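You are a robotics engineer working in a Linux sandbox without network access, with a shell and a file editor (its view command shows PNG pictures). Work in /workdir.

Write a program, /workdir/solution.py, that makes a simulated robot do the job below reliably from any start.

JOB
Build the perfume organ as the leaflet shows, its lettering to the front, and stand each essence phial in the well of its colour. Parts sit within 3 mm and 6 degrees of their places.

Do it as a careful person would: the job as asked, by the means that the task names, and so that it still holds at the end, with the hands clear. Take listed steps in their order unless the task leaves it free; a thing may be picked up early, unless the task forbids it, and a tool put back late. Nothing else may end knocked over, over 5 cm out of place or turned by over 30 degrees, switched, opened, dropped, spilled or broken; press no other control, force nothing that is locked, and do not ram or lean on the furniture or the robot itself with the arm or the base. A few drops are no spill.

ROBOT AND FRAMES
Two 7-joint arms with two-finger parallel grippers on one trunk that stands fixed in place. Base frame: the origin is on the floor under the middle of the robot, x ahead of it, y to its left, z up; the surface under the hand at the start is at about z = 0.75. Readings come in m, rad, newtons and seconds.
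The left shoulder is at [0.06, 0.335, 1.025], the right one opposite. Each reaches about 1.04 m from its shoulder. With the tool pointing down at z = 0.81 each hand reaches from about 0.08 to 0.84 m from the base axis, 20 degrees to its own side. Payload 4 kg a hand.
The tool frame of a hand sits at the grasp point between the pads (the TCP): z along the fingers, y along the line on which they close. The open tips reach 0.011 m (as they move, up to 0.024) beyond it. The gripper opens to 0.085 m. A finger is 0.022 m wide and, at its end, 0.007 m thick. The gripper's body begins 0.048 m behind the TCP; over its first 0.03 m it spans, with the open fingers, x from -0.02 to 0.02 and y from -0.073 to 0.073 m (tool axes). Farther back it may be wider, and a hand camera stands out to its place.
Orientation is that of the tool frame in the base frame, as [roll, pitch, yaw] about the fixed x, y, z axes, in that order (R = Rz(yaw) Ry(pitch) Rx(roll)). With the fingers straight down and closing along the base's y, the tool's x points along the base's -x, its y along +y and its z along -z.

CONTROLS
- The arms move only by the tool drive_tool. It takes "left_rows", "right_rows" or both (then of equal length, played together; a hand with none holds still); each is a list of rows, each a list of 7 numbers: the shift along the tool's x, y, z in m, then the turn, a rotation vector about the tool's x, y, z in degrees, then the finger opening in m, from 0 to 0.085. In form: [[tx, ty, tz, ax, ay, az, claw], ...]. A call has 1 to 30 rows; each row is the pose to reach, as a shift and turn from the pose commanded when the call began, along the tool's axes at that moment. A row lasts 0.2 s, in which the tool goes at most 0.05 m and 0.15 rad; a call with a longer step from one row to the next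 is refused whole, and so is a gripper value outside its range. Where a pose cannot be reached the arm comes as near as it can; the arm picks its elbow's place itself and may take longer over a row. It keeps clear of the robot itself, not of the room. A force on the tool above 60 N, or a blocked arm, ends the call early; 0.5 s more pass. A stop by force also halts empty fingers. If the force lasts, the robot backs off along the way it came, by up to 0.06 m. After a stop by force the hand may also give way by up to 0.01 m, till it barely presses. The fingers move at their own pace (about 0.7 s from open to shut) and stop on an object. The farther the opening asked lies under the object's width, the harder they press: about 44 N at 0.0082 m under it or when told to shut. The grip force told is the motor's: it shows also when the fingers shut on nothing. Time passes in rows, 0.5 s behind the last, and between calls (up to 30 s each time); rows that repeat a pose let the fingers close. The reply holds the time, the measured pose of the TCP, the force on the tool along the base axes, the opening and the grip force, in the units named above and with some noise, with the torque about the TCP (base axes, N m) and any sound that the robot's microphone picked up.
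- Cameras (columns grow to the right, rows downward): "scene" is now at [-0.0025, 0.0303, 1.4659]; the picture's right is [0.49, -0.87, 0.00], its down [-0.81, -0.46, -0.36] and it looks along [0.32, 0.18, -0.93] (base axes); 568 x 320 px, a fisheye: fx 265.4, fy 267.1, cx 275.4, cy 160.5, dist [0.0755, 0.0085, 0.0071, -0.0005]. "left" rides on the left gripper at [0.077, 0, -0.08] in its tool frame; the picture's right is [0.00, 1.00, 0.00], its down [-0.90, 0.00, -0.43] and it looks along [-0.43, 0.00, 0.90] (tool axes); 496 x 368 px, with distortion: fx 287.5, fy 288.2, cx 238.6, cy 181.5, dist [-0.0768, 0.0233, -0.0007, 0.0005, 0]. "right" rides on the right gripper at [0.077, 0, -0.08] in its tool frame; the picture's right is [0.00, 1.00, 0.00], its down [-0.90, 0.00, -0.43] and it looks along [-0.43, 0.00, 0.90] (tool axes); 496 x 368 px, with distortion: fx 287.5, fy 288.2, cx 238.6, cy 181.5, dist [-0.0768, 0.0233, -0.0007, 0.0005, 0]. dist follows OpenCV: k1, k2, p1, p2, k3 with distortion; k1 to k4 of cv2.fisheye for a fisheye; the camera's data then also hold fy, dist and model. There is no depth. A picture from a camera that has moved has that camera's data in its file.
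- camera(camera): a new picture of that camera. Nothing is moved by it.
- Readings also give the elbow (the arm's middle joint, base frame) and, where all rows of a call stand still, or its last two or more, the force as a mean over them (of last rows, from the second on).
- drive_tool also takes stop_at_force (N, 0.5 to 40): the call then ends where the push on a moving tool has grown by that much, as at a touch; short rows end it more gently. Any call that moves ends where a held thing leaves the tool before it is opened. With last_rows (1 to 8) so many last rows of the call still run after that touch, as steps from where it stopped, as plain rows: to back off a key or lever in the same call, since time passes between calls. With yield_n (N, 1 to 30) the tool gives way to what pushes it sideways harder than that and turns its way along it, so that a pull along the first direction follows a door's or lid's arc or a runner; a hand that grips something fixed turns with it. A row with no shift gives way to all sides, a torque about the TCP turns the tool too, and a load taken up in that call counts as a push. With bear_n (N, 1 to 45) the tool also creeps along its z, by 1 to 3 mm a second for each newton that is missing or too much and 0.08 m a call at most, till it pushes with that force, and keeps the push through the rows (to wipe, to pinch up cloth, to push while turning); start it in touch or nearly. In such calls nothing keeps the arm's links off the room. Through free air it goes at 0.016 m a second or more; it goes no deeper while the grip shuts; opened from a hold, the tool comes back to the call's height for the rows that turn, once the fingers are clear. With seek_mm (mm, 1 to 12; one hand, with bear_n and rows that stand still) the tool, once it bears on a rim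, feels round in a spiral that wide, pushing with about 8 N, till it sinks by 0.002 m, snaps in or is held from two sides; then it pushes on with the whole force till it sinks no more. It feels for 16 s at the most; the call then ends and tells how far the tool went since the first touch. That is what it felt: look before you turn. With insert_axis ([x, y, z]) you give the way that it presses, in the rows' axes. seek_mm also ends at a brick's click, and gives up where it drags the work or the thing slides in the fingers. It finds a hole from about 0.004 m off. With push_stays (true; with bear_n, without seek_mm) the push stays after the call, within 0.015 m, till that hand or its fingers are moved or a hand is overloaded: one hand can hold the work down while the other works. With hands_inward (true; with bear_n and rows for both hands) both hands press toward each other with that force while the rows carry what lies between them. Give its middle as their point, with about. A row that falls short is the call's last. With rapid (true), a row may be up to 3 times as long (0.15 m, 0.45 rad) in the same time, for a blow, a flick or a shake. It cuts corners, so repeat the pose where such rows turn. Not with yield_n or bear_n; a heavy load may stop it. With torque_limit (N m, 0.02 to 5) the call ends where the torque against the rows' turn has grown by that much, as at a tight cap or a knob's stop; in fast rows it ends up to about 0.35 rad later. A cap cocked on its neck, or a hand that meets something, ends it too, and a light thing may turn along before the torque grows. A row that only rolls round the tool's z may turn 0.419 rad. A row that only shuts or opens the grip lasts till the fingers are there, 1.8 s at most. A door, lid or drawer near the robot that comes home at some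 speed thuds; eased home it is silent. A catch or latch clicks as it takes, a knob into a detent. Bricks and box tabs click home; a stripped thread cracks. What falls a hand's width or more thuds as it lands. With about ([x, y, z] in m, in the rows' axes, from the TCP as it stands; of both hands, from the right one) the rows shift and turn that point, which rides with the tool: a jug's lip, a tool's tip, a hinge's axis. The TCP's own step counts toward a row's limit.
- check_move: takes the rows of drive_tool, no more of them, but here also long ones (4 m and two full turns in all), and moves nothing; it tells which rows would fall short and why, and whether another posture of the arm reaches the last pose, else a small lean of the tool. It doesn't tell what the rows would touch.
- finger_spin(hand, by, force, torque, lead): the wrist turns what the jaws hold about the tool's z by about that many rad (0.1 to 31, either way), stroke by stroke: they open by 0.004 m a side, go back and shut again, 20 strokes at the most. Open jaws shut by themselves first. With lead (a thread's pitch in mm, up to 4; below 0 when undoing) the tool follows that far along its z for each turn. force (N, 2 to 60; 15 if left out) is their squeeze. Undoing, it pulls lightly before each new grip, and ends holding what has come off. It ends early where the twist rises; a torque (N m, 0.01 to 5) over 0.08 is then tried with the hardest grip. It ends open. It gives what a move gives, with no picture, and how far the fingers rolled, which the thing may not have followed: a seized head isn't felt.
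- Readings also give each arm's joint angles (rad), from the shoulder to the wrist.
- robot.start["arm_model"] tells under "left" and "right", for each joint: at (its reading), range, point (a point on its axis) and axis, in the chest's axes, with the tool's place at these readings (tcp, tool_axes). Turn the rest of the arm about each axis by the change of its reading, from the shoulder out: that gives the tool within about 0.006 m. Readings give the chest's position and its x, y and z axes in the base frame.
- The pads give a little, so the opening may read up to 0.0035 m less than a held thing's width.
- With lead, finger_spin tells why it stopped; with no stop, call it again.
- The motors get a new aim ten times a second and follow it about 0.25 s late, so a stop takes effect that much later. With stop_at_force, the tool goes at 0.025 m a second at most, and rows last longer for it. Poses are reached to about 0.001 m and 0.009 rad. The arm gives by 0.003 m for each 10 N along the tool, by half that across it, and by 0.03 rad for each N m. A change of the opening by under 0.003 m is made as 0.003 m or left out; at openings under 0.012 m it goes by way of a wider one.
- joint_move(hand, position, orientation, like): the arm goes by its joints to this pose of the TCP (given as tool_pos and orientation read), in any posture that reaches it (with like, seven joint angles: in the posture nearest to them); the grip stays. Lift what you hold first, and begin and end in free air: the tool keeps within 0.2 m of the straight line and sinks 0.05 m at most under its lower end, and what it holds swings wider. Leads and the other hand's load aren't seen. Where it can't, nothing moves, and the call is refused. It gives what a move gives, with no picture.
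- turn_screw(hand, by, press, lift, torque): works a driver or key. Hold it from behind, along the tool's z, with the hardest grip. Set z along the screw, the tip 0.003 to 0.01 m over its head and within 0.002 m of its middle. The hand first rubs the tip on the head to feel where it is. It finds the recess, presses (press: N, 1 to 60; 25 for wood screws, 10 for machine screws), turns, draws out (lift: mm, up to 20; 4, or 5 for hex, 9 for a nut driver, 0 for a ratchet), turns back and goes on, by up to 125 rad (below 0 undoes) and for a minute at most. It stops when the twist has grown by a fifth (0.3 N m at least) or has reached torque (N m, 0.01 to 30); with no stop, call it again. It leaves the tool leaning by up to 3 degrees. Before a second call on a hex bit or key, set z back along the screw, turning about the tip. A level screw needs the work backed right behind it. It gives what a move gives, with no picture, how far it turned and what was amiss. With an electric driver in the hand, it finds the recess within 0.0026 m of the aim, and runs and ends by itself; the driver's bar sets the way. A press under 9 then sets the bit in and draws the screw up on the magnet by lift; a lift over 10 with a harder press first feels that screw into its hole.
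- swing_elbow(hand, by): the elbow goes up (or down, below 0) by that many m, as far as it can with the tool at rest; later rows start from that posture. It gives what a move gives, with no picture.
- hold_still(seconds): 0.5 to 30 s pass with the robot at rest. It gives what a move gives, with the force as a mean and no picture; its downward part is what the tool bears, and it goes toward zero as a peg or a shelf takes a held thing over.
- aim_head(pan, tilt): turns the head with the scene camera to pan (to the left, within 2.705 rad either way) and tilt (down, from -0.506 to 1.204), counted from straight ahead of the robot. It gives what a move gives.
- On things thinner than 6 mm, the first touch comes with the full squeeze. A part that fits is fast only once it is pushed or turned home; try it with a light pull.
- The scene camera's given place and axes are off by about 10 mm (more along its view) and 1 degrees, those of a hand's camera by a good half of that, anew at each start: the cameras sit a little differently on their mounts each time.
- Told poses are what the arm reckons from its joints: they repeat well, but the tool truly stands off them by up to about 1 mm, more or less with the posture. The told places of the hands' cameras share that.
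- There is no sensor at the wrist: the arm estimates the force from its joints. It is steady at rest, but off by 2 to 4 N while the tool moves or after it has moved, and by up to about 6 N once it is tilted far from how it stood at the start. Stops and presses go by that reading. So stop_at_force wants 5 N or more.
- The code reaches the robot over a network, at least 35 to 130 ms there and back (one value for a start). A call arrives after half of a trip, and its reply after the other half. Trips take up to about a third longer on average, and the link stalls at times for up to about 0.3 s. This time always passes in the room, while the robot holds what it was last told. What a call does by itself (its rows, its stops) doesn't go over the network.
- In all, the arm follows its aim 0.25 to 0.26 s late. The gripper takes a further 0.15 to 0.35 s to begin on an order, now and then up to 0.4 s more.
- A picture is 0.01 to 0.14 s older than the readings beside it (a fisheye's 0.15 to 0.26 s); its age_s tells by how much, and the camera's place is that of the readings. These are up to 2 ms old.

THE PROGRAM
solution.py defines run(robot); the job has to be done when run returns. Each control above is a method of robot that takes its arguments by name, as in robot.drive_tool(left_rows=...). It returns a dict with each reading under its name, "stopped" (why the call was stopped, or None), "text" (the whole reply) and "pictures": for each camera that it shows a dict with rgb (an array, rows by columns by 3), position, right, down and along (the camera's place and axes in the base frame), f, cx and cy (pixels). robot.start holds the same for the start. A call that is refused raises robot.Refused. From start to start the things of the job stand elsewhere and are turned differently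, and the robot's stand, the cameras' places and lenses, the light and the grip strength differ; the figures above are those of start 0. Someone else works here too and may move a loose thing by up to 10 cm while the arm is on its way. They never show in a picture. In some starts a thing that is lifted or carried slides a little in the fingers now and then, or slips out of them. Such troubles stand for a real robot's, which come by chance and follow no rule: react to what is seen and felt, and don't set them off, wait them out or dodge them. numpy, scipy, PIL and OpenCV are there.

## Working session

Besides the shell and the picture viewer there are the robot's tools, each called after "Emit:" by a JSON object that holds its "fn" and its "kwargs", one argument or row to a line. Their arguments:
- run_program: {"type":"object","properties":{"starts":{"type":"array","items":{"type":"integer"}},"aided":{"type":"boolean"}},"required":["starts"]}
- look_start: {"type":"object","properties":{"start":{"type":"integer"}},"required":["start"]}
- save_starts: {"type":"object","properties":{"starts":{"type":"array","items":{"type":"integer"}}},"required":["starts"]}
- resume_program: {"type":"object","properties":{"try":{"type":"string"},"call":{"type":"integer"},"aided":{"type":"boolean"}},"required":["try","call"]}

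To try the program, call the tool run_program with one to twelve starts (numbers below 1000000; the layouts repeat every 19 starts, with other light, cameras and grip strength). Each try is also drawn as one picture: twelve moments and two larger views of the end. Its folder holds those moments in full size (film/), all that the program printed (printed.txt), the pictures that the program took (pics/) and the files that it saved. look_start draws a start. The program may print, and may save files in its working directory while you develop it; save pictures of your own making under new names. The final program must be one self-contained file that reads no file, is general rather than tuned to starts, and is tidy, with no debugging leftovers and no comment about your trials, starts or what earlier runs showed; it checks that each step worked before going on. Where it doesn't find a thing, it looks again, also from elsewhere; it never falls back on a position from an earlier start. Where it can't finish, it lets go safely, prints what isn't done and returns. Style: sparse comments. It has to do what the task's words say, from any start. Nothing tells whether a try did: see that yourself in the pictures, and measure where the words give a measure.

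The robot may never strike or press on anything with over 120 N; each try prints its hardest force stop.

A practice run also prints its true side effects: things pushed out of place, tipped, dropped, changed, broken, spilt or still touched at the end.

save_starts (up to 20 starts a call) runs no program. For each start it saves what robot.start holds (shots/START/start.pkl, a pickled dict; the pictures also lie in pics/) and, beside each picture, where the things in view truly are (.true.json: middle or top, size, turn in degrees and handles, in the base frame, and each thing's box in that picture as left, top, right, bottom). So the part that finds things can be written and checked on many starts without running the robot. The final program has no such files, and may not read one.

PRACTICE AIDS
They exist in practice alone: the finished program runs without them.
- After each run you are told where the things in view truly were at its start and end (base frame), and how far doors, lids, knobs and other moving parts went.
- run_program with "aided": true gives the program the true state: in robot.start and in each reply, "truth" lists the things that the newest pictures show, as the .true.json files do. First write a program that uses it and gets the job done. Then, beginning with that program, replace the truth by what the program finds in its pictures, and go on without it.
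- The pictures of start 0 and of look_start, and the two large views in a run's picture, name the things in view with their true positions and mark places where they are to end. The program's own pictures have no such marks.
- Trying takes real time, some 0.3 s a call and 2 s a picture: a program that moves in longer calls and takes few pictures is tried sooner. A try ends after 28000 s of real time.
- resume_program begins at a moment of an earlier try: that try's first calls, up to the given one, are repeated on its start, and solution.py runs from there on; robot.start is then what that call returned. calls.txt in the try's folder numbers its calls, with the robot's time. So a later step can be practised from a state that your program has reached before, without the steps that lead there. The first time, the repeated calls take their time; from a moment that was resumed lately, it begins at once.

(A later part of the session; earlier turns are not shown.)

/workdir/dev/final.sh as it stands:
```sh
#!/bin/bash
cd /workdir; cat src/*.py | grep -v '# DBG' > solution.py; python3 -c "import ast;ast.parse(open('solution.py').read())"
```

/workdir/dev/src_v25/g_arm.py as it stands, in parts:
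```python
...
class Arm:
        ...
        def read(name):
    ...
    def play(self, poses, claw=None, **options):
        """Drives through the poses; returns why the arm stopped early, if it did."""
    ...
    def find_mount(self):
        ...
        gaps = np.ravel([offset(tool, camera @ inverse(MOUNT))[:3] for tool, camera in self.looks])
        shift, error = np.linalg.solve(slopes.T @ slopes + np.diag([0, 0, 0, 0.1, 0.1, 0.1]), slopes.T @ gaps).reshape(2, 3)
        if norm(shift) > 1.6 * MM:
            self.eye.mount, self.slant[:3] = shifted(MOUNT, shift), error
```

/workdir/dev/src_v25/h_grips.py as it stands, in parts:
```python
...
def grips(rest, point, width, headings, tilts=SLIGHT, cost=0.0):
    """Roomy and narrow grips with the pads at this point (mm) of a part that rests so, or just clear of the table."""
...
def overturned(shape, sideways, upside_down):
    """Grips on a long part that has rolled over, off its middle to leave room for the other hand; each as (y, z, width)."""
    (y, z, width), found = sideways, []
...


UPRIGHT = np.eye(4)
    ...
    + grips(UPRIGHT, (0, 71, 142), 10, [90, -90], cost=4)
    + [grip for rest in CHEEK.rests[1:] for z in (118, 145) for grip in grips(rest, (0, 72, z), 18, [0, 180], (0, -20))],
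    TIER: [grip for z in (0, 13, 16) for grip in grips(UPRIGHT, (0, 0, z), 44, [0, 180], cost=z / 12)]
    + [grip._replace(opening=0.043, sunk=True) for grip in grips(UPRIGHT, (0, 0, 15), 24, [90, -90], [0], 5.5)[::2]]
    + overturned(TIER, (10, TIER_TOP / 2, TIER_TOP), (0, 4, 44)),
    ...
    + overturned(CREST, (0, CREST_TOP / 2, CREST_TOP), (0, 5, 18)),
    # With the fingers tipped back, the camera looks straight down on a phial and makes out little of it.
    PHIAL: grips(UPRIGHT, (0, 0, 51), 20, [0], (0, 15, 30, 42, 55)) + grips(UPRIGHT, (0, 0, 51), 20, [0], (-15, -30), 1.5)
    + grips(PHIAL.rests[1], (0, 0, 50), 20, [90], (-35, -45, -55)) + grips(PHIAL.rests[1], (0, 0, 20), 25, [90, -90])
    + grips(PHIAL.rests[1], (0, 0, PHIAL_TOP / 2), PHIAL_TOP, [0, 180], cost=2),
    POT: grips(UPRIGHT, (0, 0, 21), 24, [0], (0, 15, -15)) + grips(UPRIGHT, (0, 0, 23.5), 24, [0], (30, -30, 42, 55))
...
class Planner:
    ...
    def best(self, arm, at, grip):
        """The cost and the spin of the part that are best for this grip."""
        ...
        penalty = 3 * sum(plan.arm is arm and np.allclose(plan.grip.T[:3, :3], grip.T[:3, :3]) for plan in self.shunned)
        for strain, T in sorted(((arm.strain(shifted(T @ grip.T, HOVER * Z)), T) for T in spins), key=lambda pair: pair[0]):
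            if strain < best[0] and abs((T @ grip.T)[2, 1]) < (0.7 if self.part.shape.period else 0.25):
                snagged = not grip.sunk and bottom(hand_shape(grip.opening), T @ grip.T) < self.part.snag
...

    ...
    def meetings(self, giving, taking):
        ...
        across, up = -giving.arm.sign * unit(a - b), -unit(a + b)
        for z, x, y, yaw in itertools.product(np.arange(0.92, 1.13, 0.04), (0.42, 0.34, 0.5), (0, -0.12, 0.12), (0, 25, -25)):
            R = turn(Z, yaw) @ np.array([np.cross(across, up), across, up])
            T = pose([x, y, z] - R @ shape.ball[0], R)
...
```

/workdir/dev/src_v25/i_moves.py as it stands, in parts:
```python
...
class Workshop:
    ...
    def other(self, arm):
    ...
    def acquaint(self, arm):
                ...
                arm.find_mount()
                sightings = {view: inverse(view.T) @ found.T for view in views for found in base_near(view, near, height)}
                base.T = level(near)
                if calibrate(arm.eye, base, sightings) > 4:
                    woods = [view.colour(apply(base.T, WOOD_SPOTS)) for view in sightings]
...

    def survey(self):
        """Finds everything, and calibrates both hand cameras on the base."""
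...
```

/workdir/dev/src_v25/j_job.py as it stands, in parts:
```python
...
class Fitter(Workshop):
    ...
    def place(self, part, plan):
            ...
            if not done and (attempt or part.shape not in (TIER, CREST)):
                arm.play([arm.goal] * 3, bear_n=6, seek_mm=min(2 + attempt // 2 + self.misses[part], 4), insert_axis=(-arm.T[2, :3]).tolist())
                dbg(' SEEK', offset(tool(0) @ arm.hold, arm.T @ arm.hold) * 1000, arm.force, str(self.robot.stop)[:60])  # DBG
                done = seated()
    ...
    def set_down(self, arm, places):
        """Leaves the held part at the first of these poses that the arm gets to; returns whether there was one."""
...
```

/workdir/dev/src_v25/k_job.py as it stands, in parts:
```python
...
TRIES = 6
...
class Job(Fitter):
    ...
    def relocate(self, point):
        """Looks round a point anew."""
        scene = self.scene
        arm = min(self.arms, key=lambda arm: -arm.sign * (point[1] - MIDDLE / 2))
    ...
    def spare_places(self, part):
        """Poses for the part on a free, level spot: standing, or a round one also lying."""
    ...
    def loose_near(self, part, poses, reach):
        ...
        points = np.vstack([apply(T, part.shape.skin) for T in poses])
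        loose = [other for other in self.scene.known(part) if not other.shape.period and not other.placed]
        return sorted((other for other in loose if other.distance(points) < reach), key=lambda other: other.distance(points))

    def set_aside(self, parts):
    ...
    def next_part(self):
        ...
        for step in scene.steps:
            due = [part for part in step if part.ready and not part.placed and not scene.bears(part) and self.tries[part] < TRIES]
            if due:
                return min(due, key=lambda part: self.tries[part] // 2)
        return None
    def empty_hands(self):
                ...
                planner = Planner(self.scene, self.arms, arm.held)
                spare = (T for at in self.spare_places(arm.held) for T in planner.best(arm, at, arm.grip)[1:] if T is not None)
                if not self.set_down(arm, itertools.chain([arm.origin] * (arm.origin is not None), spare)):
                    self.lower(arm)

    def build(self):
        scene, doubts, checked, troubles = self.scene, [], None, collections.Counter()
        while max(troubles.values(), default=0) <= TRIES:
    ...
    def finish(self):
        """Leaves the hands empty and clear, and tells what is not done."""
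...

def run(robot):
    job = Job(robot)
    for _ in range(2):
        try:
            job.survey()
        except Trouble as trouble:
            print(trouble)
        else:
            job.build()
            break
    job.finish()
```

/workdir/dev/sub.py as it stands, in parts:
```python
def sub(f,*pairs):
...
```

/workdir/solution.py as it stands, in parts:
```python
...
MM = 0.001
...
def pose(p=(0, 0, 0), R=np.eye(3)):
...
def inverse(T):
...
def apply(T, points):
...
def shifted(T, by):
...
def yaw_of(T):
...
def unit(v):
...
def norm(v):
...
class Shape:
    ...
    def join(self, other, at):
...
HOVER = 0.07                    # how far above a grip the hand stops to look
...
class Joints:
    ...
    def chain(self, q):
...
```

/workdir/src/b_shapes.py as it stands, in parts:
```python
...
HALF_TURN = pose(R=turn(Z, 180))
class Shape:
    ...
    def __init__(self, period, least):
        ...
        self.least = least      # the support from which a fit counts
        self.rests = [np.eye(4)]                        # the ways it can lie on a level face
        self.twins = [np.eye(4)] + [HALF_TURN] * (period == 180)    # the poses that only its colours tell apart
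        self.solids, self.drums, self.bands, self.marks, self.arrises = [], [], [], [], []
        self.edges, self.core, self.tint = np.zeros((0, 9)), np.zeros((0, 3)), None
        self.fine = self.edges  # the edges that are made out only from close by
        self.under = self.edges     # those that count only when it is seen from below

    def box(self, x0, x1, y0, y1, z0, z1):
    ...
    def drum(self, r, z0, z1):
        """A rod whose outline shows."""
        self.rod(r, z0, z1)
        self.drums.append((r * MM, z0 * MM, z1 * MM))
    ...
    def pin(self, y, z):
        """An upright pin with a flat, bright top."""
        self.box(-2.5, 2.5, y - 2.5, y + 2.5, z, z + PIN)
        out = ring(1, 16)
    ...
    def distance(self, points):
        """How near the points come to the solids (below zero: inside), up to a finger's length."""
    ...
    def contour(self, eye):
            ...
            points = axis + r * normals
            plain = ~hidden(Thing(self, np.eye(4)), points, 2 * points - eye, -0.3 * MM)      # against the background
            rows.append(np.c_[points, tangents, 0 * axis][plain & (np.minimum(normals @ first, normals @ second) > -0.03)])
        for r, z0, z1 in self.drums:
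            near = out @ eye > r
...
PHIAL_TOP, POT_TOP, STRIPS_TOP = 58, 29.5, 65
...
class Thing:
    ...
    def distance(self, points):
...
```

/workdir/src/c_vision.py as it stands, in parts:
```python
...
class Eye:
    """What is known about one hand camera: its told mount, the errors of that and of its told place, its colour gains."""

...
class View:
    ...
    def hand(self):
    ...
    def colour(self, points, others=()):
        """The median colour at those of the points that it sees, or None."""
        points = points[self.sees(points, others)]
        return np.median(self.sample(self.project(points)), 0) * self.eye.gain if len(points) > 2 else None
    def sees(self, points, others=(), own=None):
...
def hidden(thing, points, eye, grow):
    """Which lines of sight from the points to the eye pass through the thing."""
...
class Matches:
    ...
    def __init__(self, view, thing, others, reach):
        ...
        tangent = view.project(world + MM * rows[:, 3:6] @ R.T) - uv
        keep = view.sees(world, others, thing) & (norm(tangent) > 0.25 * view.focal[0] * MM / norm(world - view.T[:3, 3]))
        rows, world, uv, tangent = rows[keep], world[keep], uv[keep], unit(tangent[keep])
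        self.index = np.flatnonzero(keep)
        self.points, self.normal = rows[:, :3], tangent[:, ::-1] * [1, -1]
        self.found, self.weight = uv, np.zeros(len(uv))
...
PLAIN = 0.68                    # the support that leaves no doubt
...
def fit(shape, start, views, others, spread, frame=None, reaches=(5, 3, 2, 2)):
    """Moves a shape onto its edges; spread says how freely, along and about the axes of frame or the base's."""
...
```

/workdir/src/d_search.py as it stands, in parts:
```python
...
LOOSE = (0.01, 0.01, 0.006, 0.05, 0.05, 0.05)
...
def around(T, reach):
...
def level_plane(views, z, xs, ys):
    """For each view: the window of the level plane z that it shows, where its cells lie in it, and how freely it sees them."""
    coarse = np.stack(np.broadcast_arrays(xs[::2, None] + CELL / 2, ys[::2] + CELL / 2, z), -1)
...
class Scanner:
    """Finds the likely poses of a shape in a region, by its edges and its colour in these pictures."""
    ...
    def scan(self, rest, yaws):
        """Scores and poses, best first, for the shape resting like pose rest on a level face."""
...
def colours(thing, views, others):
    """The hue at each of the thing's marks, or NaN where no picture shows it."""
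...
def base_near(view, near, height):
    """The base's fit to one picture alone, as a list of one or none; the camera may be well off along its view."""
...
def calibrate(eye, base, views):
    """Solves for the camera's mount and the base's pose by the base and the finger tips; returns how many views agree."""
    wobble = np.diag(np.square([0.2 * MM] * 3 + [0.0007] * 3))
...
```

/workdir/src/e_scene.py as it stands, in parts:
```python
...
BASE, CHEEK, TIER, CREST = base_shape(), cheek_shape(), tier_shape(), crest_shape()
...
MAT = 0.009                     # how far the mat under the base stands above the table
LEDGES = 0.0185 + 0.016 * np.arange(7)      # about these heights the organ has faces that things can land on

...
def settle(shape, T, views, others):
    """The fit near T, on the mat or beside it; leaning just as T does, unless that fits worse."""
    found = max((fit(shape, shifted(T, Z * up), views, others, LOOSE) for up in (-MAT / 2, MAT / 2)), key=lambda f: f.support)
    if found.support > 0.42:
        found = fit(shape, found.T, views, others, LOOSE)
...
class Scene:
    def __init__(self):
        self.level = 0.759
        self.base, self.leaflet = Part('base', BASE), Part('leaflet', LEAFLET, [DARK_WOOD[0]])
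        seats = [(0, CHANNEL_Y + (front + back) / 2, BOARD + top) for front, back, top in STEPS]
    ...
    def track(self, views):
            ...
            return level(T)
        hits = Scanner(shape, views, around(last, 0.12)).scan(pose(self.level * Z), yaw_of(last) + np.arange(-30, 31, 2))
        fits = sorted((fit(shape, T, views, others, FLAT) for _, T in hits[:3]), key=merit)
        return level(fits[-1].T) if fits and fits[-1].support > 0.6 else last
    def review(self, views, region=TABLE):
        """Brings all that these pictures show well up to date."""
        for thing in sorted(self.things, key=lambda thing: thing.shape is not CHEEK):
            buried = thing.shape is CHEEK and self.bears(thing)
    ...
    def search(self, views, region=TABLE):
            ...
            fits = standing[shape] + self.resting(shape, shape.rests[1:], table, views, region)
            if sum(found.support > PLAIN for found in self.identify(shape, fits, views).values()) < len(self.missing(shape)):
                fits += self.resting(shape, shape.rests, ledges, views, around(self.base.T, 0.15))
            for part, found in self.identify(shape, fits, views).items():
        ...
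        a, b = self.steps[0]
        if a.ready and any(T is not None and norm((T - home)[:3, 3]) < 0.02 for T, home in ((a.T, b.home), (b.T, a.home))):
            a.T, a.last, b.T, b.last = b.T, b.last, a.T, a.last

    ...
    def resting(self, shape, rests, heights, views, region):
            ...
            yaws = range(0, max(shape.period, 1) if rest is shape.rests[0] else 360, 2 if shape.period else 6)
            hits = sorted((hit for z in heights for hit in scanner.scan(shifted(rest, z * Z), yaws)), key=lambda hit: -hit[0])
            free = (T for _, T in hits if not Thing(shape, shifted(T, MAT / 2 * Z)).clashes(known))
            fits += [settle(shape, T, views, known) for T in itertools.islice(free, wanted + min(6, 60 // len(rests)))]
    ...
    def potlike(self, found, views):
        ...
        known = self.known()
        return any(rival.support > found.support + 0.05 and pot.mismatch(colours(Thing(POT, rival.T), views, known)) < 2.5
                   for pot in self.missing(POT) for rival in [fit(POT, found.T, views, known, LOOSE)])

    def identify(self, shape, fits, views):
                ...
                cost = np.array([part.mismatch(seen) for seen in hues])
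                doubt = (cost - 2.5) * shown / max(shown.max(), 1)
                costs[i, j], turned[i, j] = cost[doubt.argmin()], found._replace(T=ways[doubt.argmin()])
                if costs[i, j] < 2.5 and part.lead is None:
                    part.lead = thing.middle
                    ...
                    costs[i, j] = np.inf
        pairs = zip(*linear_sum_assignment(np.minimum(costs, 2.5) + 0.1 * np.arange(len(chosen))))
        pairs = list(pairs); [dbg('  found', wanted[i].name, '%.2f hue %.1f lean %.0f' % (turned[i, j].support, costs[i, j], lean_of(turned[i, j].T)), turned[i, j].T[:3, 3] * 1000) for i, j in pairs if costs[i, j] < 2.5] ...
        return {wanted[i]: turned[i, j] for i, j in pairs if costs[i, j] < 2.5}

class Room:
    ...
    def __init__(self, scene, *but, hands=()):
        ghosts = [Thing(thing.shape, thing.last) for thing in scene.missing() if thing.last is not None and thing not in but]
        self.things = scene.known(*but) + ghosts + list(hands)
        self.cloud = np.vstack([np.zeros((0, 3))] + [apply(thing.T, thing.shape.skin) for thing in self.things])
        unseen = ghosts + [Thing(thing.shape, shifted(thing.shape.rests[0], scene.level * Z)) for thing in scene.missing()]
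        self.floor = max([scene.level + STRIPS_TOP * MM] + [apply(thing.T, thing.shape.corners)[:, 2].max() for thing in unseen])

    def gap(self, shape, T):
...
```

```bash
cd /workdir; python3 - <<'E'
exec(open('/workdir/dev/sub.py').read())
sub('b_shapes.py',
"""            plain = ~hidden(Thing(self, np.eye(4)), points, 2 * points - eye, -0.3 * MM)      # against the background
            rows.append(np.c_[points, tangents, 0 * axis][plain & (np.minimum(normals @ first, normals @ second) > -0.03)])
""","""            skyline = ~hidden(Thing(self, np.eye(4)), points, 2 * points - eye, -0.3 * MM)
            on_round = np.minimum(normals @ first, normals @ second) > -0.03
            rows.append(np.c_[points, tangents, 0 * axis][skyline & on_round])
""",
"""        self.rests = [np.eye(4)]                        # the ways it can lie on a level face
        self.twins = [np.eye(4)] + [HALF_TURN] * (period == 180)    # the poses that only its colours tell apart
        self.solids, self.drums, self.bands, self.marks, self.arrises = [], [], [], [], []
        self.edges, self.core, self.tint = np.zeros((0, 9)), np.zeros((0, 3)), None
        self.fine = self.edges  # the edges that are made out only from close by
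        self.under = self.edges     # those that count only when it is seen from below
""","""        self.rests = [np.eye(4)]    # the ways it can lie on a level face
        self.twins = [np.eye(4)] + [HALF_TURN] * (period == 180)    # the poses that only its colours tell apart
        self.solids, self.drums, self.bands, self.marks, self.arrises = [], [], [], [], []
        self.edges = self.fine = self.under = np.zeros((0, 9))      # fine: seen from close by; under: from below
        self.core, self.tint = np.zeros((0, 3)), None
""",
'''        """A rod whose outline shows."""\n''','',
'''        """An upright pin with a flat, bright top."""\n''','',
)
sub('c_vision.py',
'''    """What is known about one hand camera: its told mount, the errors of that and of its told place, its colour gains."""''',
'''    """A hand camera's told mount, the errors of that and of its told place, and its colour gains."""''',
"""        keep = view.sees(world, others, thing) & (norm(tangent) > 0.25 * view.focal[0] * MM / norm(world - view.T[:3, 3]))
        rows, world, uv, tangent = rows[keep], world[keep], uv[keep], unit(tangent[keep])
        self.index = np.flatnonzero(keep)
""","""        broadside = norm(tangent) > 0.25 * view.focal[0] * MM / norm(world - view.T[:3, 3])
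        shown = view.sees(world, others, thing) & broadside
        rows, world, uv, tangent = rows[shown], world[shown], uv[shown], unit(tangent[shown])
""",
'''        """The median colour at those of the points that it sees, or None."""\n''','',
)
sub('d_search.py',
'''"""For each view: the window of the level plane z that it shows, where its cells lie in it, and how freely it sees them."""''',
'''"""For each view: the window of cells that it shows at height z, their pixels, and how freely it sees them."""''',
'''"""Solves for the camera's mount and the base's pose by the base and the finger tips; returns how many views agree."""''',
'''"""Solves for the camera's mount and the base's pose; returns how many views agree."""''',
)
sub('e_scene.py',
"""    found = max((fit(shape, shifted(T, Z * up), views, others, LOOSE) for up in (-MAT / 2, MAT / 2)), key=lambda f: f.support)
""","""    fits = [fit(shape, shifted(T, up * Z), views, others, LOOSE) for up in (-MAT / 2, MAT / 2)]
    found = max(fits, key=lambda found: found.support)
""",
"""        self.level = 0.759
""","""        self.level = 0.75 + MAT
""",
"""        hits = Scanner(shape, views, around(last, 0.12)).scan(pose(self.level * Z), yaw_of(last) + np.arange(-30, 31, 2))
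""","""        scanner = Scanner(shape, views, around(last, 0.12))
        hits = scanner.scan(pose(self.level * Z), yaw_of(last) + np.arange(-30, 31, 2))
""",
"""            if sum(found.support > PLAIN for found in self.identify(shape, fits, views).values()) < len(self.missing(shape)):
""","""            plain = [found for found in self.identify(shape, fits, views).values() if found.support > PLAIN]
            if len(plain) < len(self.missing(shape)):
""",
"""        if a.ready and any(T is not None and norm((T - home)[:3, 3]) < 0.02 for T, home in ((a.T, b.home), (b.T, a.home))):
""","""        if a.ready and any(p.T is not None and norm((p.T - q.home)[:3, 3]) < 0.02 for p, q in ((a, b), (b, a))):
""",
"""            hits = sorted((hit for z in heights for hit in scanner.scan(shifted(rest, z * Z), yaws)), key=lambda hit: -hit[0])
""","""            hits = [hit for z in heights for hit in scanner.scan(shifted(rest, z * Z), yaws)]
            hits.sort(key=lambda hit: -hit[0])
""",
"""        return any(rival.support > found.support + 0.05 and pot.mismatch(colours(Thing(POT, rival.T), views, known)) < 2.5
""","""        return any(rival.support > found.support + 0.05
                   and pot.mismatch(colours(Thing(POT, rival.T), views, known)) < STRANGE
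""",
"""        ghosts = [Thing(thing.shape, thing.last) for thing in scene.missing() if thing.last is not None and thing not in but]
""","""        missing = scene.missing()
        ghosts = [Thing(thing.shape, thing.last) for thing in missing if thing.last is not None and thing not in but]
""",
"""        unseen = ghosts + [Thing(thing.shape, shifted(thing.shape.rests[0], scene.level * Z)) for thing in scene.missing()]
        self.floor = max([scene.level + STRIPS_TOP * MM] + [apply(thing.T, thing.shape.corners)[:, 2].max() for thing in unseen])
""","""        unseen = ghosts + [Thing(thing.shape, shifted(thing.shape.rests[0], scene.level * Z)) for thing in missing]
        tops = [apply(thing.T, thing.shape.corners)[:, 2].max() for thing in unseen]
        self.floor = max([scene.level + STRIPS_TOP * MM, *tops])
""",
"""LEDGES = ""","""STRANGE = 2.5                   # the mismatch of hues from which it is another thing
LEDGES = """,
"doubt = (cost - 2.5) *","doubt = (cost - STRANGE) *",
"if costs[i, j] < 2.5 and part.lead","if costs[i, j] < STRANGE and part.lead",
"np.minimum(costs, 2.5)","np.minimum(costs, STRANGE)",
"""        return {wanted[i]: turned[i, j] for i, j in pairs if costs[i, j] < 2.5}""","""        return {wanted[i]: turned[i, j] for i, j in pairs if costs[i, j] < STRANGE}""",
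'''        """Brings all that these pictures show well up to date."""\n''','',
)
sub('g_arm.py',
"""        shift, error = np.linalg.solve(slopes.T @ slopes + np.diag([0, 0, 0, 0.1, 0.1, 0.1]), slopes.T @ gaps).reshape(2, 3)
""","""        damping = np.diag([0, 0, 0, 0.1, 0.1, 0.1])
        shift, error = np.linalg.solve(slopes.T @ slopes + damping, slopes.T @ gaps).reshape(2, 3)
""")
sub('h_grips.py',
'''"""Grips on a long part that has rolled over, off its middle to leave room for the other hand; each as (y, z, width)."""''',
'''"""Grips (y, z, width) on a long part that has rolled over, off its middle to leave room for the other hand."""''',
"""    + [grip for rest in CHEEK.rests[1:] for z in (118, 145) for grip in grips(rest, (0, 72, z), 18, [0, 180], (0, -20))],
""","""    + [grip for rest in CHEEK.rests[1:] for z in (118, 145)
       for grip in grips(rest, (0, 72, z), 18, [0, 180], (0, -20))],
""",
"""    # With the fingers tipped back, the camera looks straight down on a phial and makes out little of it.
    PHIAL: grips(UPRIGHT, (0, 0, 51), 20, [0], (0, 15, 30, 42, 55)) + grips(UPRIGHT, (0, 0, 51), 20, [0], (-15, -30), 1.5)
""","""    PHIAL: grips(UPRIGHT, (0, 0, 51), 20, [0], (0, 15, 30, 42, 55))
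    + grips(UPRIGHT, (0, 0, 51), 20, [0], (-15, -30), 1.5)
""",
"""        for strain, T in sorted(((arm.strain(shifted(T @ grip.T, HOVER * Z)), T) for T in spins), key=lambda pair: pair[0]):
""","""        strains = [(arm.strain(shifted(T @ grip.T, HOVER * Z)), T) for T in spins]
        for strain, T in sorted(strains, key=lambda pair: pair[0]):
""",
"""        for z, x, y, yaw in itertools.product(np.arange(0.92, 1.13, 0.04), (0.42, 0.34, 0.5), (0, -0.12, 0.12), (0, 25, -25)):
""","""        heights = np.arange(0.92, 1.13, 0.04)
        for z, x, y, yaw in itertools.product(heights, (0.42, 0.34, 0.5), (0, -0.12, 0.12), (0, 25, -25)):
""")
sub('i_moves.py',
"""                sightings = {view: inverse(view.T) @ found.T for view in views for found in base_near(view, near, height)}
""","""                sightings = {view: inverse(view.T) @ found.T
                             for view in views for found in base_near(view, near, height)}
""")
sub('j_job.py',
"""                arm.play([arm.goal] * 3, bear_n=6, seek_mm=min(2 + attempt // 2 + self.misses[part], 4), insert_axis=(-arm.T[2, :3]).tolist())
""","""                spiral = min(2 + attempt // 2 + self.misses[part], 4)
                arm.play([arm.goal] * 3, bear_n=6, seek_mm=spiral, insert_axis=(-arm.T[2, :3]).tolist())
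""")
sub('k_job.py',
"""        loose = [other for other in self.scene.known(part) if not other.shape.period and not other.placed]
        return sorted((other for other in loose if other.distance(points) < reach), key=lambda other: other.distance(points))
""","""        gaps = {other: other.distance(points) for other in self.scene.known(part)
                if not other.shape.period and not other.placed}
        return sorted((other for other in gaps if gaps[other] < reach), key=gaps.get)
""",
"""            due = [part for part in step if part.ready and not part.placed and not scene.bears(part) and self.tries[part] < TRIES]
""","""            due = [part for part in step
                   if part.ready and not part.placed and not scene.bears(part) and self.tries[part] < TRIES]
""",
"""                spare = (T for at in self.spare_places(arm.held) for T in planner.best(arm, at, arm.grip)[1:] if T is not None)
                if not self.set_down(arm, itertools.chain([arm.origin] * (arm.origin is not None), spare)):
""","""                spare = (planner.best(arm, at, arm.grip)[1] for at in self.spare_places(arm.held))
                if not self.set_down(arm, (T for T in itertools.chain([arm.origin], spare) if T is not None)):
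""",
'''        """Looks round a point anew."""\n''','',
"""def run(robot):
    job = Job(robot)
    for _ in range(2):
        try:
            job.survey()
        except Trouble as trouble:
            print(trouble)
        else:
            job.build()
            break
    job.finish()
""","""def run(robot):
    job = Job(robot)
    try:
        if job.begin():
            job.build()
    except (ArithmeticError, ValueError, robot.Refused) as error:
        print(f'Stopped: {error}')
    job.finish()
""",
"""    def build(self):
""","""    def begin(self):
        for _ in range(3):
            try:
                self.survey()
                return True
            except Trouble as trouble:
                print(trouble)
        return False

    def build(self):
""")
E
dev/final.sh; awk 'length>120' solution.py; grep -n '"""' solution.py | cut -c1-150
```

```text
1:"""Builds the perfume organ of the leaflet and stands each phial in the well of its colour."""
44:    """T after a small shift and turn along its own axes."""
49:    """The nudge that takes pose A to pose B."""
55:    """T after a small shift and turn along the base axes."""
60:    """The move that takes pose A to pose B."""
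65:    """Turns a nudge of pose T into the same nudge told in the frame that T is given in."""
101:    """Solids (for occlusion and clearance), sharp edges and round walls (for fitting)."""
123:        """A line round a wall, made out from close by; above is 1 where it is brighter above, -1 where darker."""
132:        """The edge from a to b, rounded off with radius r, between faces that look these two ways."""
137:        """Points at which every line of sight meets about this colour."""
141:        """Points whose colour, seen from about this side, tells which part it is and which way round."""
163:        """A level rectangle; inside is 1 where it is brighter than its surroundings, -1 where darker."""
175:        """Points over the surfaces of the solids."""
189:        """Points well inside the solids."""
204:        """How near the points come to the solids (below zero: inside), up to a finger's length."""
216:        """Edge samples, with the outlines of the round walls as seen from eye."""
402:    """How far the finger tips stand beyond the TCP at this opening."""
469:    """A hand camera's told mount, the errors of that and of its told place, and its colour gains."""
522:        """1 where the picture is not taken up by the hand."""
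554:    """Which lines of sight from the points to the eye pass through the thing."""
573:    """The picture's edge nearest to each visible edge sample of a thing, within reach pixels."""
605:        """Pixel errors at pose T, the samples' places, and how the errors grow as those move."""
624:    """Moves a shape onto its edges; spread says how freely, along and about the axes of frame or the base's."""
653:    """Shakes a middling fit out of a false hold."""
667:    """The fit close to T, unless one of the other guesses leads to a plainly better one."""
691:    """For each view: the window of cells that it shows at height z, their pixels, and how freely it sees them."""
703:    """Edge strength and direction (as a doubled angle) on the level plane z, over all views."""
724:    """Finds the likely poses of a shape in a region, by its edges and its colour in these pictures."""
741:        """Scores and poses, best first, for the shape resting like pose rest on a level face."""
765:    """The hue at each of the thing's marks, or NaN where no picture shows it."""
776:    """The base's fit to one picture alone, as a list of one or none; the camera may be well off along its view."""
784:    """The base's pose by the picture that shows it best, or None; only its ring tells which way round it is."""
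794:    """Solves for the camera's mount and the base's pose; returns how many views agree."""
834:    """A thing of the job: the hues of its marks, its seat on another part, and what must be in place before it."""
860:        """How far these hues are from the part's own; about 1 is usual."""
866:    """Poses near T, with one end or side raised."""
874:    """The fit near T, on the mat or beside it; leaning just as T does, unless that fits worse."""
886:    """The base with these parts in their seats, as one shape; till both cheeks stand, the board's edges count too."""
925:        """Gives a thing a new pose, or None if it is gone; what is seated on it goes along."""
932:        """The shape by which a thing is measured, for the base with the frame built on it; and the other things."""
941:        """The thing's pose by these pictures, or None if they show that it is no longer about where it was."""
954:        """The base's pose; where it is not made out, something lies on it, unless it shows plainly nearby."""
975:        """Looks for all missing things: first standing on the table or in a seat, then as they may have fallen."""
1003:        """Fits of the shape where it may rest in one of these ways, at about one of these heights."""
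1018:        """With its strips for a cap, the pot can pass for a dark phial."""
1025:        """Tells by the colours which fit is which missing part, and which way round."""
1052:    """The known things, and where the missing ones last stood, as obstacles."""
1067:        """The share of the points that something hides from the camera of a hand at pose T."""
1073:        """The gap, also to whatever may have come to stand on the table unseen."""
1087:    """Tool axes for a hand whose camera faces this heading; tilt tips the fingers that way."""
1092:    """The tool pose with axes R whose camera has the point in the middle of its picture."""
1097:    """Poses from A to B, going lap further times round the vertical."""
1108:    """The arm's chain, to foresee which ways of the tool it can follow."""
1131:        """By how many degrees the elbow leans outward from its highest place."""
1138:        """Where the wrist is from the shoulder, with the tool at pose T."""
1142:        """Poses that lead from T to height z: straight up as far as the arm reaches, then in toward the shoulder."""
1150:        """Joint angles for pose T with the elbow leaning a little outward, or None."""
1168:        """The last joint angles on this way, or None unless the joints keep this margin to their ends."""
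1179:        """The legs of a way through the corner poses that the joints can follow, or None."""
1193:        """A pose near T at height z, with the tool upright, in which the joints have room to all sides."""
1198:        """Lists of poses to pass between A and B, for ever more awkward turns of the tool."""
1206:    """The lowest clear way up, across and down for the hand and its load, which may sag (shapes, poses on the tool)."""
1227:    """A step did not go as planned; point, if given, is where to look anew."""
1256:        """Takes into account that the tool stands off its readings by this much."""
1261:        """Drives through the poses; returns why the arm stopped early, if it did."""
1292:        """Drives through the poses; with retreat, it goes back the way it came if that fails."""
1302:        """How awkward the tool pose is for this arm."""
1327:        """Goes down to T, or to a touch; any shift aside is made at once."""
1339:        """Goes to T by the joints, into an easy posture; for free air only."""
1353:        """exact: after a move straight up or down, which leaves the arm on its commanded pose."""
1363:        """Tells a camera that is mounted off its usual place from the small, steady error of the tool's readings."""
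1381:    """Roomy and narrow grips with the pads at this point (mm) of a part that rests so, or just clear of the table."""
1393:    """Grips (y, z, width) on a long part that has rolled over, off its middle to leave room for the other hand."""
1431:    """The steepest way up along the pads of a hand at pose T."""
1436:    """Whether two hands can take up and leave these grips on one part."""
1445:    """Chooses the arms and the grips that take a part from where it is to another pose with most room."""
1452:        """How tight it is for the open hand to come down on the part at this pose."""
1467:        """The cost and the spin of the part that are best for this grip."""
1487:        """One plan that does it, as a list; empty if there is none."""
1499:        """Two plans that pass the part from hand to hand in the air; empty if there are none."""
1514:        """Poses of the part, low and in free air, at which both hands slant down to it from their own sides."""
1548:        """Takes the hand to this pose; returns whether there was a way."""
1571:        """Out of a tight spot the hand feels its way up, then rights the tool, until it is free."""
1579:        """High above the table, brings the arm into an easy posture."""
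1593:        """Pictures of a point from several sides."""
1605:        """Pictures of this arm's side of the table, from straight above."""
1614:        """Pictures of this arm's side and of the base, and the base's pose in each; they calibrate its camera."""
1632:        """Finds everything, and calibrates both hand cameras on the base."""
1666:    """Ways in which a part may have slid down between the pads; a tall, flat one can go far and still be held."""
1679:        """Looks whether the part is still there and measures it anew; returns the pictures that agree on it."""
1693:        """A loose thing that has left its place may now stand in the hand's way."""
1704:        """Closes the fingers on the part, coming down the direction up."""
1742:        """Slides a long part that no grip gets at away from its neighbours, under the shut finger tips."""
1761:        """Looks how the held part sits in the fingers, where it may have slid."""
1788:            """A long part that catches at one end tips in the fingers while the hand sinks on."""
1842:        """Leaves the held part at the first of these poses that the arm gets to; returns whether there was one."""
1852:        """Leaves the held part on whatever is under it."""
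1877:        """Looks closely where a missing thing was glimpsed and, failing that, over the whole table."""
1886:        """Poses for the part on a free, level spot: standing, or a round one also lying."""
1903:        """The loose phials and pot that come this near to the part at any of these poses, nearest first."""
1910:        """Moves the first of these that can be moved to a spare place; returns whether there was one."""
1946:        """The part that is due by the leaflet's order, passing over those that were tried too often."""
1998:        """Leaves the hands empty and clear, and tells what is not done."""
```

```bash
cd /workdir; python3 - <<'E'
import glob,re
drop=["Points over the surfaces","Points well inside","Edge samples, with the outlines","How far the finger tips stand","1 where the picture is not taken","Which lines of sight from","The hue at each of the thing's","Poses near T, with one end","Where the wrist is from","By how many degrees the elbow leans","Takes into account that the tool","Drives through the poses; with retreat","How awkward the tool pose","The steepest way up along","The cost and the spin","Takes the hand to this pose;","High above the table, brings","Pictures of a point from","Pictures of this arm's side of the table","Closes the fingers on the part,","Leaves the held part on whatever","The loose phials and pot that come","Moves the first of these that can","Leaves the hands empty and clear","Scores and poses, best first","Fits of the shape where it may rest","The legs of a way through","Joint angles for pose T with","The tool pose with axes R whose","A pose near T at height z","The last joint angles on this way","The nudge that takes pose","The move that takes pose","Pixel errors at pose T","The share of the points that something hides","Poses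 for the part on a free","Leaves the held part at the first","The part that is due by","How tight it is for the open","Lists of poses to pass","Looks closely where a missing","Goes down to T, or to a touch","Poses of the part, low and in free","Gives a thing a new pose"]
n=0
for f in sorted(glob.glob('src/*.py')):
    out=[]
    for l in open(f):
        if l.strip().startswith('"""') and any(l.strip()[3:].startswith(d) for d in drop): n+=1; continue
        out.append(l)
    open(f,'w').write(''.join(out))
print(n,len(drop))
E
dev/final.sh; wc -l solution.py; grep -c '"""' solution.py; grep -n '#' solution.py | cut -c1-140; python3 - <<'E'
import re
L=open('/workdir/solution.py').read().split('\n')
for i,l in enumerate(L):
    if re.match(r'(def|class|@)',l) and not L[i-1].startswith(('@','#')) and not (L[i-1]=='' and L[i-2]=='') and not L[i-2].startswith('#'): print('blank before',i+1,l)
    if l.startswith('# ---'): print(i+1,[x=='' for x in L[i-3:i]],[x=='' for x in L[i+1:i+3]])
    if l=='' and L[i-1]=='' and L[i-2]=='' and i>2: print('3 blanks',i)
    if l!=l.rstrip(): print('trail',i)
E
```

```text
44 44
1971 solution.py
59
15:# ---------------------------------------------------------------- poses
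92:# ---------------------------------------------------------------- the kit's parts (given in mm)
102:        self.period = period    # after how many degrees round its upright it looks the same
103:        self.least = least      # the support from which a fit counts
104:        self.rests = [np.eye(4)]    # the ways it can lie on a level face
105:        self.twins = [np.eye(4)] + [HALF_TURN] * (period == 180)    # the poses that only its colours tell apart
107:        self.edges = self.fine = self.under = np.zeros((0, 9))      # fine: seen from close by; under: from below
247:# Colours as (log red/green, log blue/green, log brightness); a tint also has its tolerances.
258:        'cream tier': ('yellow', 'green', 'white', 'orange')}       # from the lowest step up, left to right
260:SPAN = 112                      # half the distance between the cheeks
262:STEPS = [(-81, -33, 20), (-33, 15, 52), (15, 63, 84), (63, 81, 160)]     # front, back, height
267:TOPPLED = (90, 22, 45, 68, 115)         # the leans at which a round part that has fallen is looked for
268:PROPPED = [turn(X, roll) for roll in (180, 30, 60, 120, 150)] + [       # the same for a long part
443:# ---------------------------------------------------------------- pictures and model fitting
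445:MOUNT = pose([0.077, 0, -0.08], turn(Y, -25.48) @ turn(Z, 90))      # a hand camera in its tool's frame
603:# support: the share of the visible edge samples that the pictures confirm; weakest: that for its worst axis
606:PLAIN = 0.68                    # the support that leaves no doubt
669:# ---------------------------------------------------------------- searching the table
673:TABLE = (0.12, 0.92, -0.54, 0.70)       # the region searched: x from, x to, y from, y to
795:            # How the base seems to move as the mount does, in the base's axes.
810:# ---------------------------------------------------------------- what stands where
817:MAT = 0.009                     # how far the mat under the base stands above the table
818:STRANGE = 2.5                   # the mismatch of hues from which it is another thing
819:LEDGES = 0.0185 + 0.016 * np.arange(7)      # about these heights the organ has faces that things can land on
827:        self.last = None        # its pose before it went missing
828:        self.lead = None        # while it is missing: a point where something like it was glimpsed
830:        self.snag = 0.0         # the height at which the finger tips have met something beside it
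978:        # The cheeks are alike: each is named after the channel that it stands in.
1061:# ---------------------------------------------------------------- the arms
1065:SHOULDERS = 0.67                # how far apart they are
1066:SWIVEL = 18                     # by how many degrees an easy posture has the elbow leaning outward
1067:EASY = 140                      # the left hand's heading in the middle of its wrist's range
1068:HOVER = 0.07                    # how far above a grip the hand stops to look
1218:        self.slant = np.zeros(6)        # how the camera's told pose differs from the tool's readings
1220:        self.aim, self.doubt, self.claw = self.told, 0.3, OPEN     # the pose last commanded, as far as known
1221:        self.looks = []         # for each picture: the tool's readings and the camera's told pose
1223:        self.hold, self.origin = None, None     # the held part's pose in the tool's frame, and where it can go back to
1279:        beside = norm(wrist[:2] + [0, self.sign * SHOULDERS])        # from the other shoulder
1345:# ---------------------------------------------------------------- grips
1347:# T: the tool in the part's frame; sunk: the fingers go into the part's own wells
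1349:PAD = 0.008                     # from a finger's tip to the middle of its pad
1395:# pick, place: poses of the part, which for a round one include how it is spun
1496:# ---------------------------------------------------------------- getting about and looking
1499:MIDDLE = 0.1                    # the y about which the left arm mirrors the survey
1617:# ---------------------------------------------------------------- handling the parts
1619:# how far a part sinks into its seat
1621:# how far above its grip the finger tips are still clear of a part
1627:STAIRS = cheek_shape(sides=())      # a held cheek's sides are lost against the channel behind it
1695:        # The pads centre the part and square it up.
1770:        wide = 0.008 * (part.shape is TIER)     # to come down clear of the step behind it
1788:                aside -= 0.015 * offset(part.home, part.T)[3] * Y       # away from the end that caught
1819:# ---------------------------------------------------------------- the job
1822:FORECOURT = [(x * MM, -0.092, BOARD * MM) for x in (-60, 60, -110, 110)]      # free places on the base
1830:        self.plots, self.spots = [], []         # the level places where tiers and phials have stood
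1848:        # A tier may have overhung the mat's edge; toward the base the mat goes on.
15 [False, True, True] [True, False]
92 [False, True, True] [True, False]
443 [False, True, True] [True, False]
669 [False, True, True] [True, False]
810 [False, False, True] [True, False]
1061 [False, False, True] [True, False]
1345 [False, True, True] [True, False]
1496 [False, False, True] [True, False]
1617 [False, False, True] [True, False]
1819 [False, False, True] [True, False]
```

```bash
cd /workdir; for f in e_scene f_joints i_moves j_job k_job; do sed -i '1i\\' src/$f.py; done; dev/final.sh; python3 - <<'E'
L=open('/workdir/solution.py').read().split('\n')
print([(i+1,[x=='' for x in L[i-3:i]]) for i,l in enumerate(L) if l.startswith('# ---') and [x=='' for x in L[i-3:i]]!=[False,True,True]])
E
python3 -c "
import time;t=time.time()
import importlib.util as u;s=u.spec_from_file_location('s','solution.py');m=u.module_from_spec(s);s.loader.exec_module(m);print(time.time()-t)"; rm -rf __pycache__; cp -r src dev/src_v26; timeout 300 python3 dev/t_mem.py 051_start153 | tail -3; setsid nohup bash -c 'for i in $(seq 1 500); do echo $(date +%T) $(free -m | awk "/Mem/{print \$3,\$7}") $(ps -eo rss --sort=-rss | sed -n 2p); sleep 5; done' > /tmp/mem.log 2>&1 &
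```

```text
[]
0.8447604179382324
5 1 rss 241 peak 281 8.9
6 1 rss 252 peak 281 1.4
[]
```

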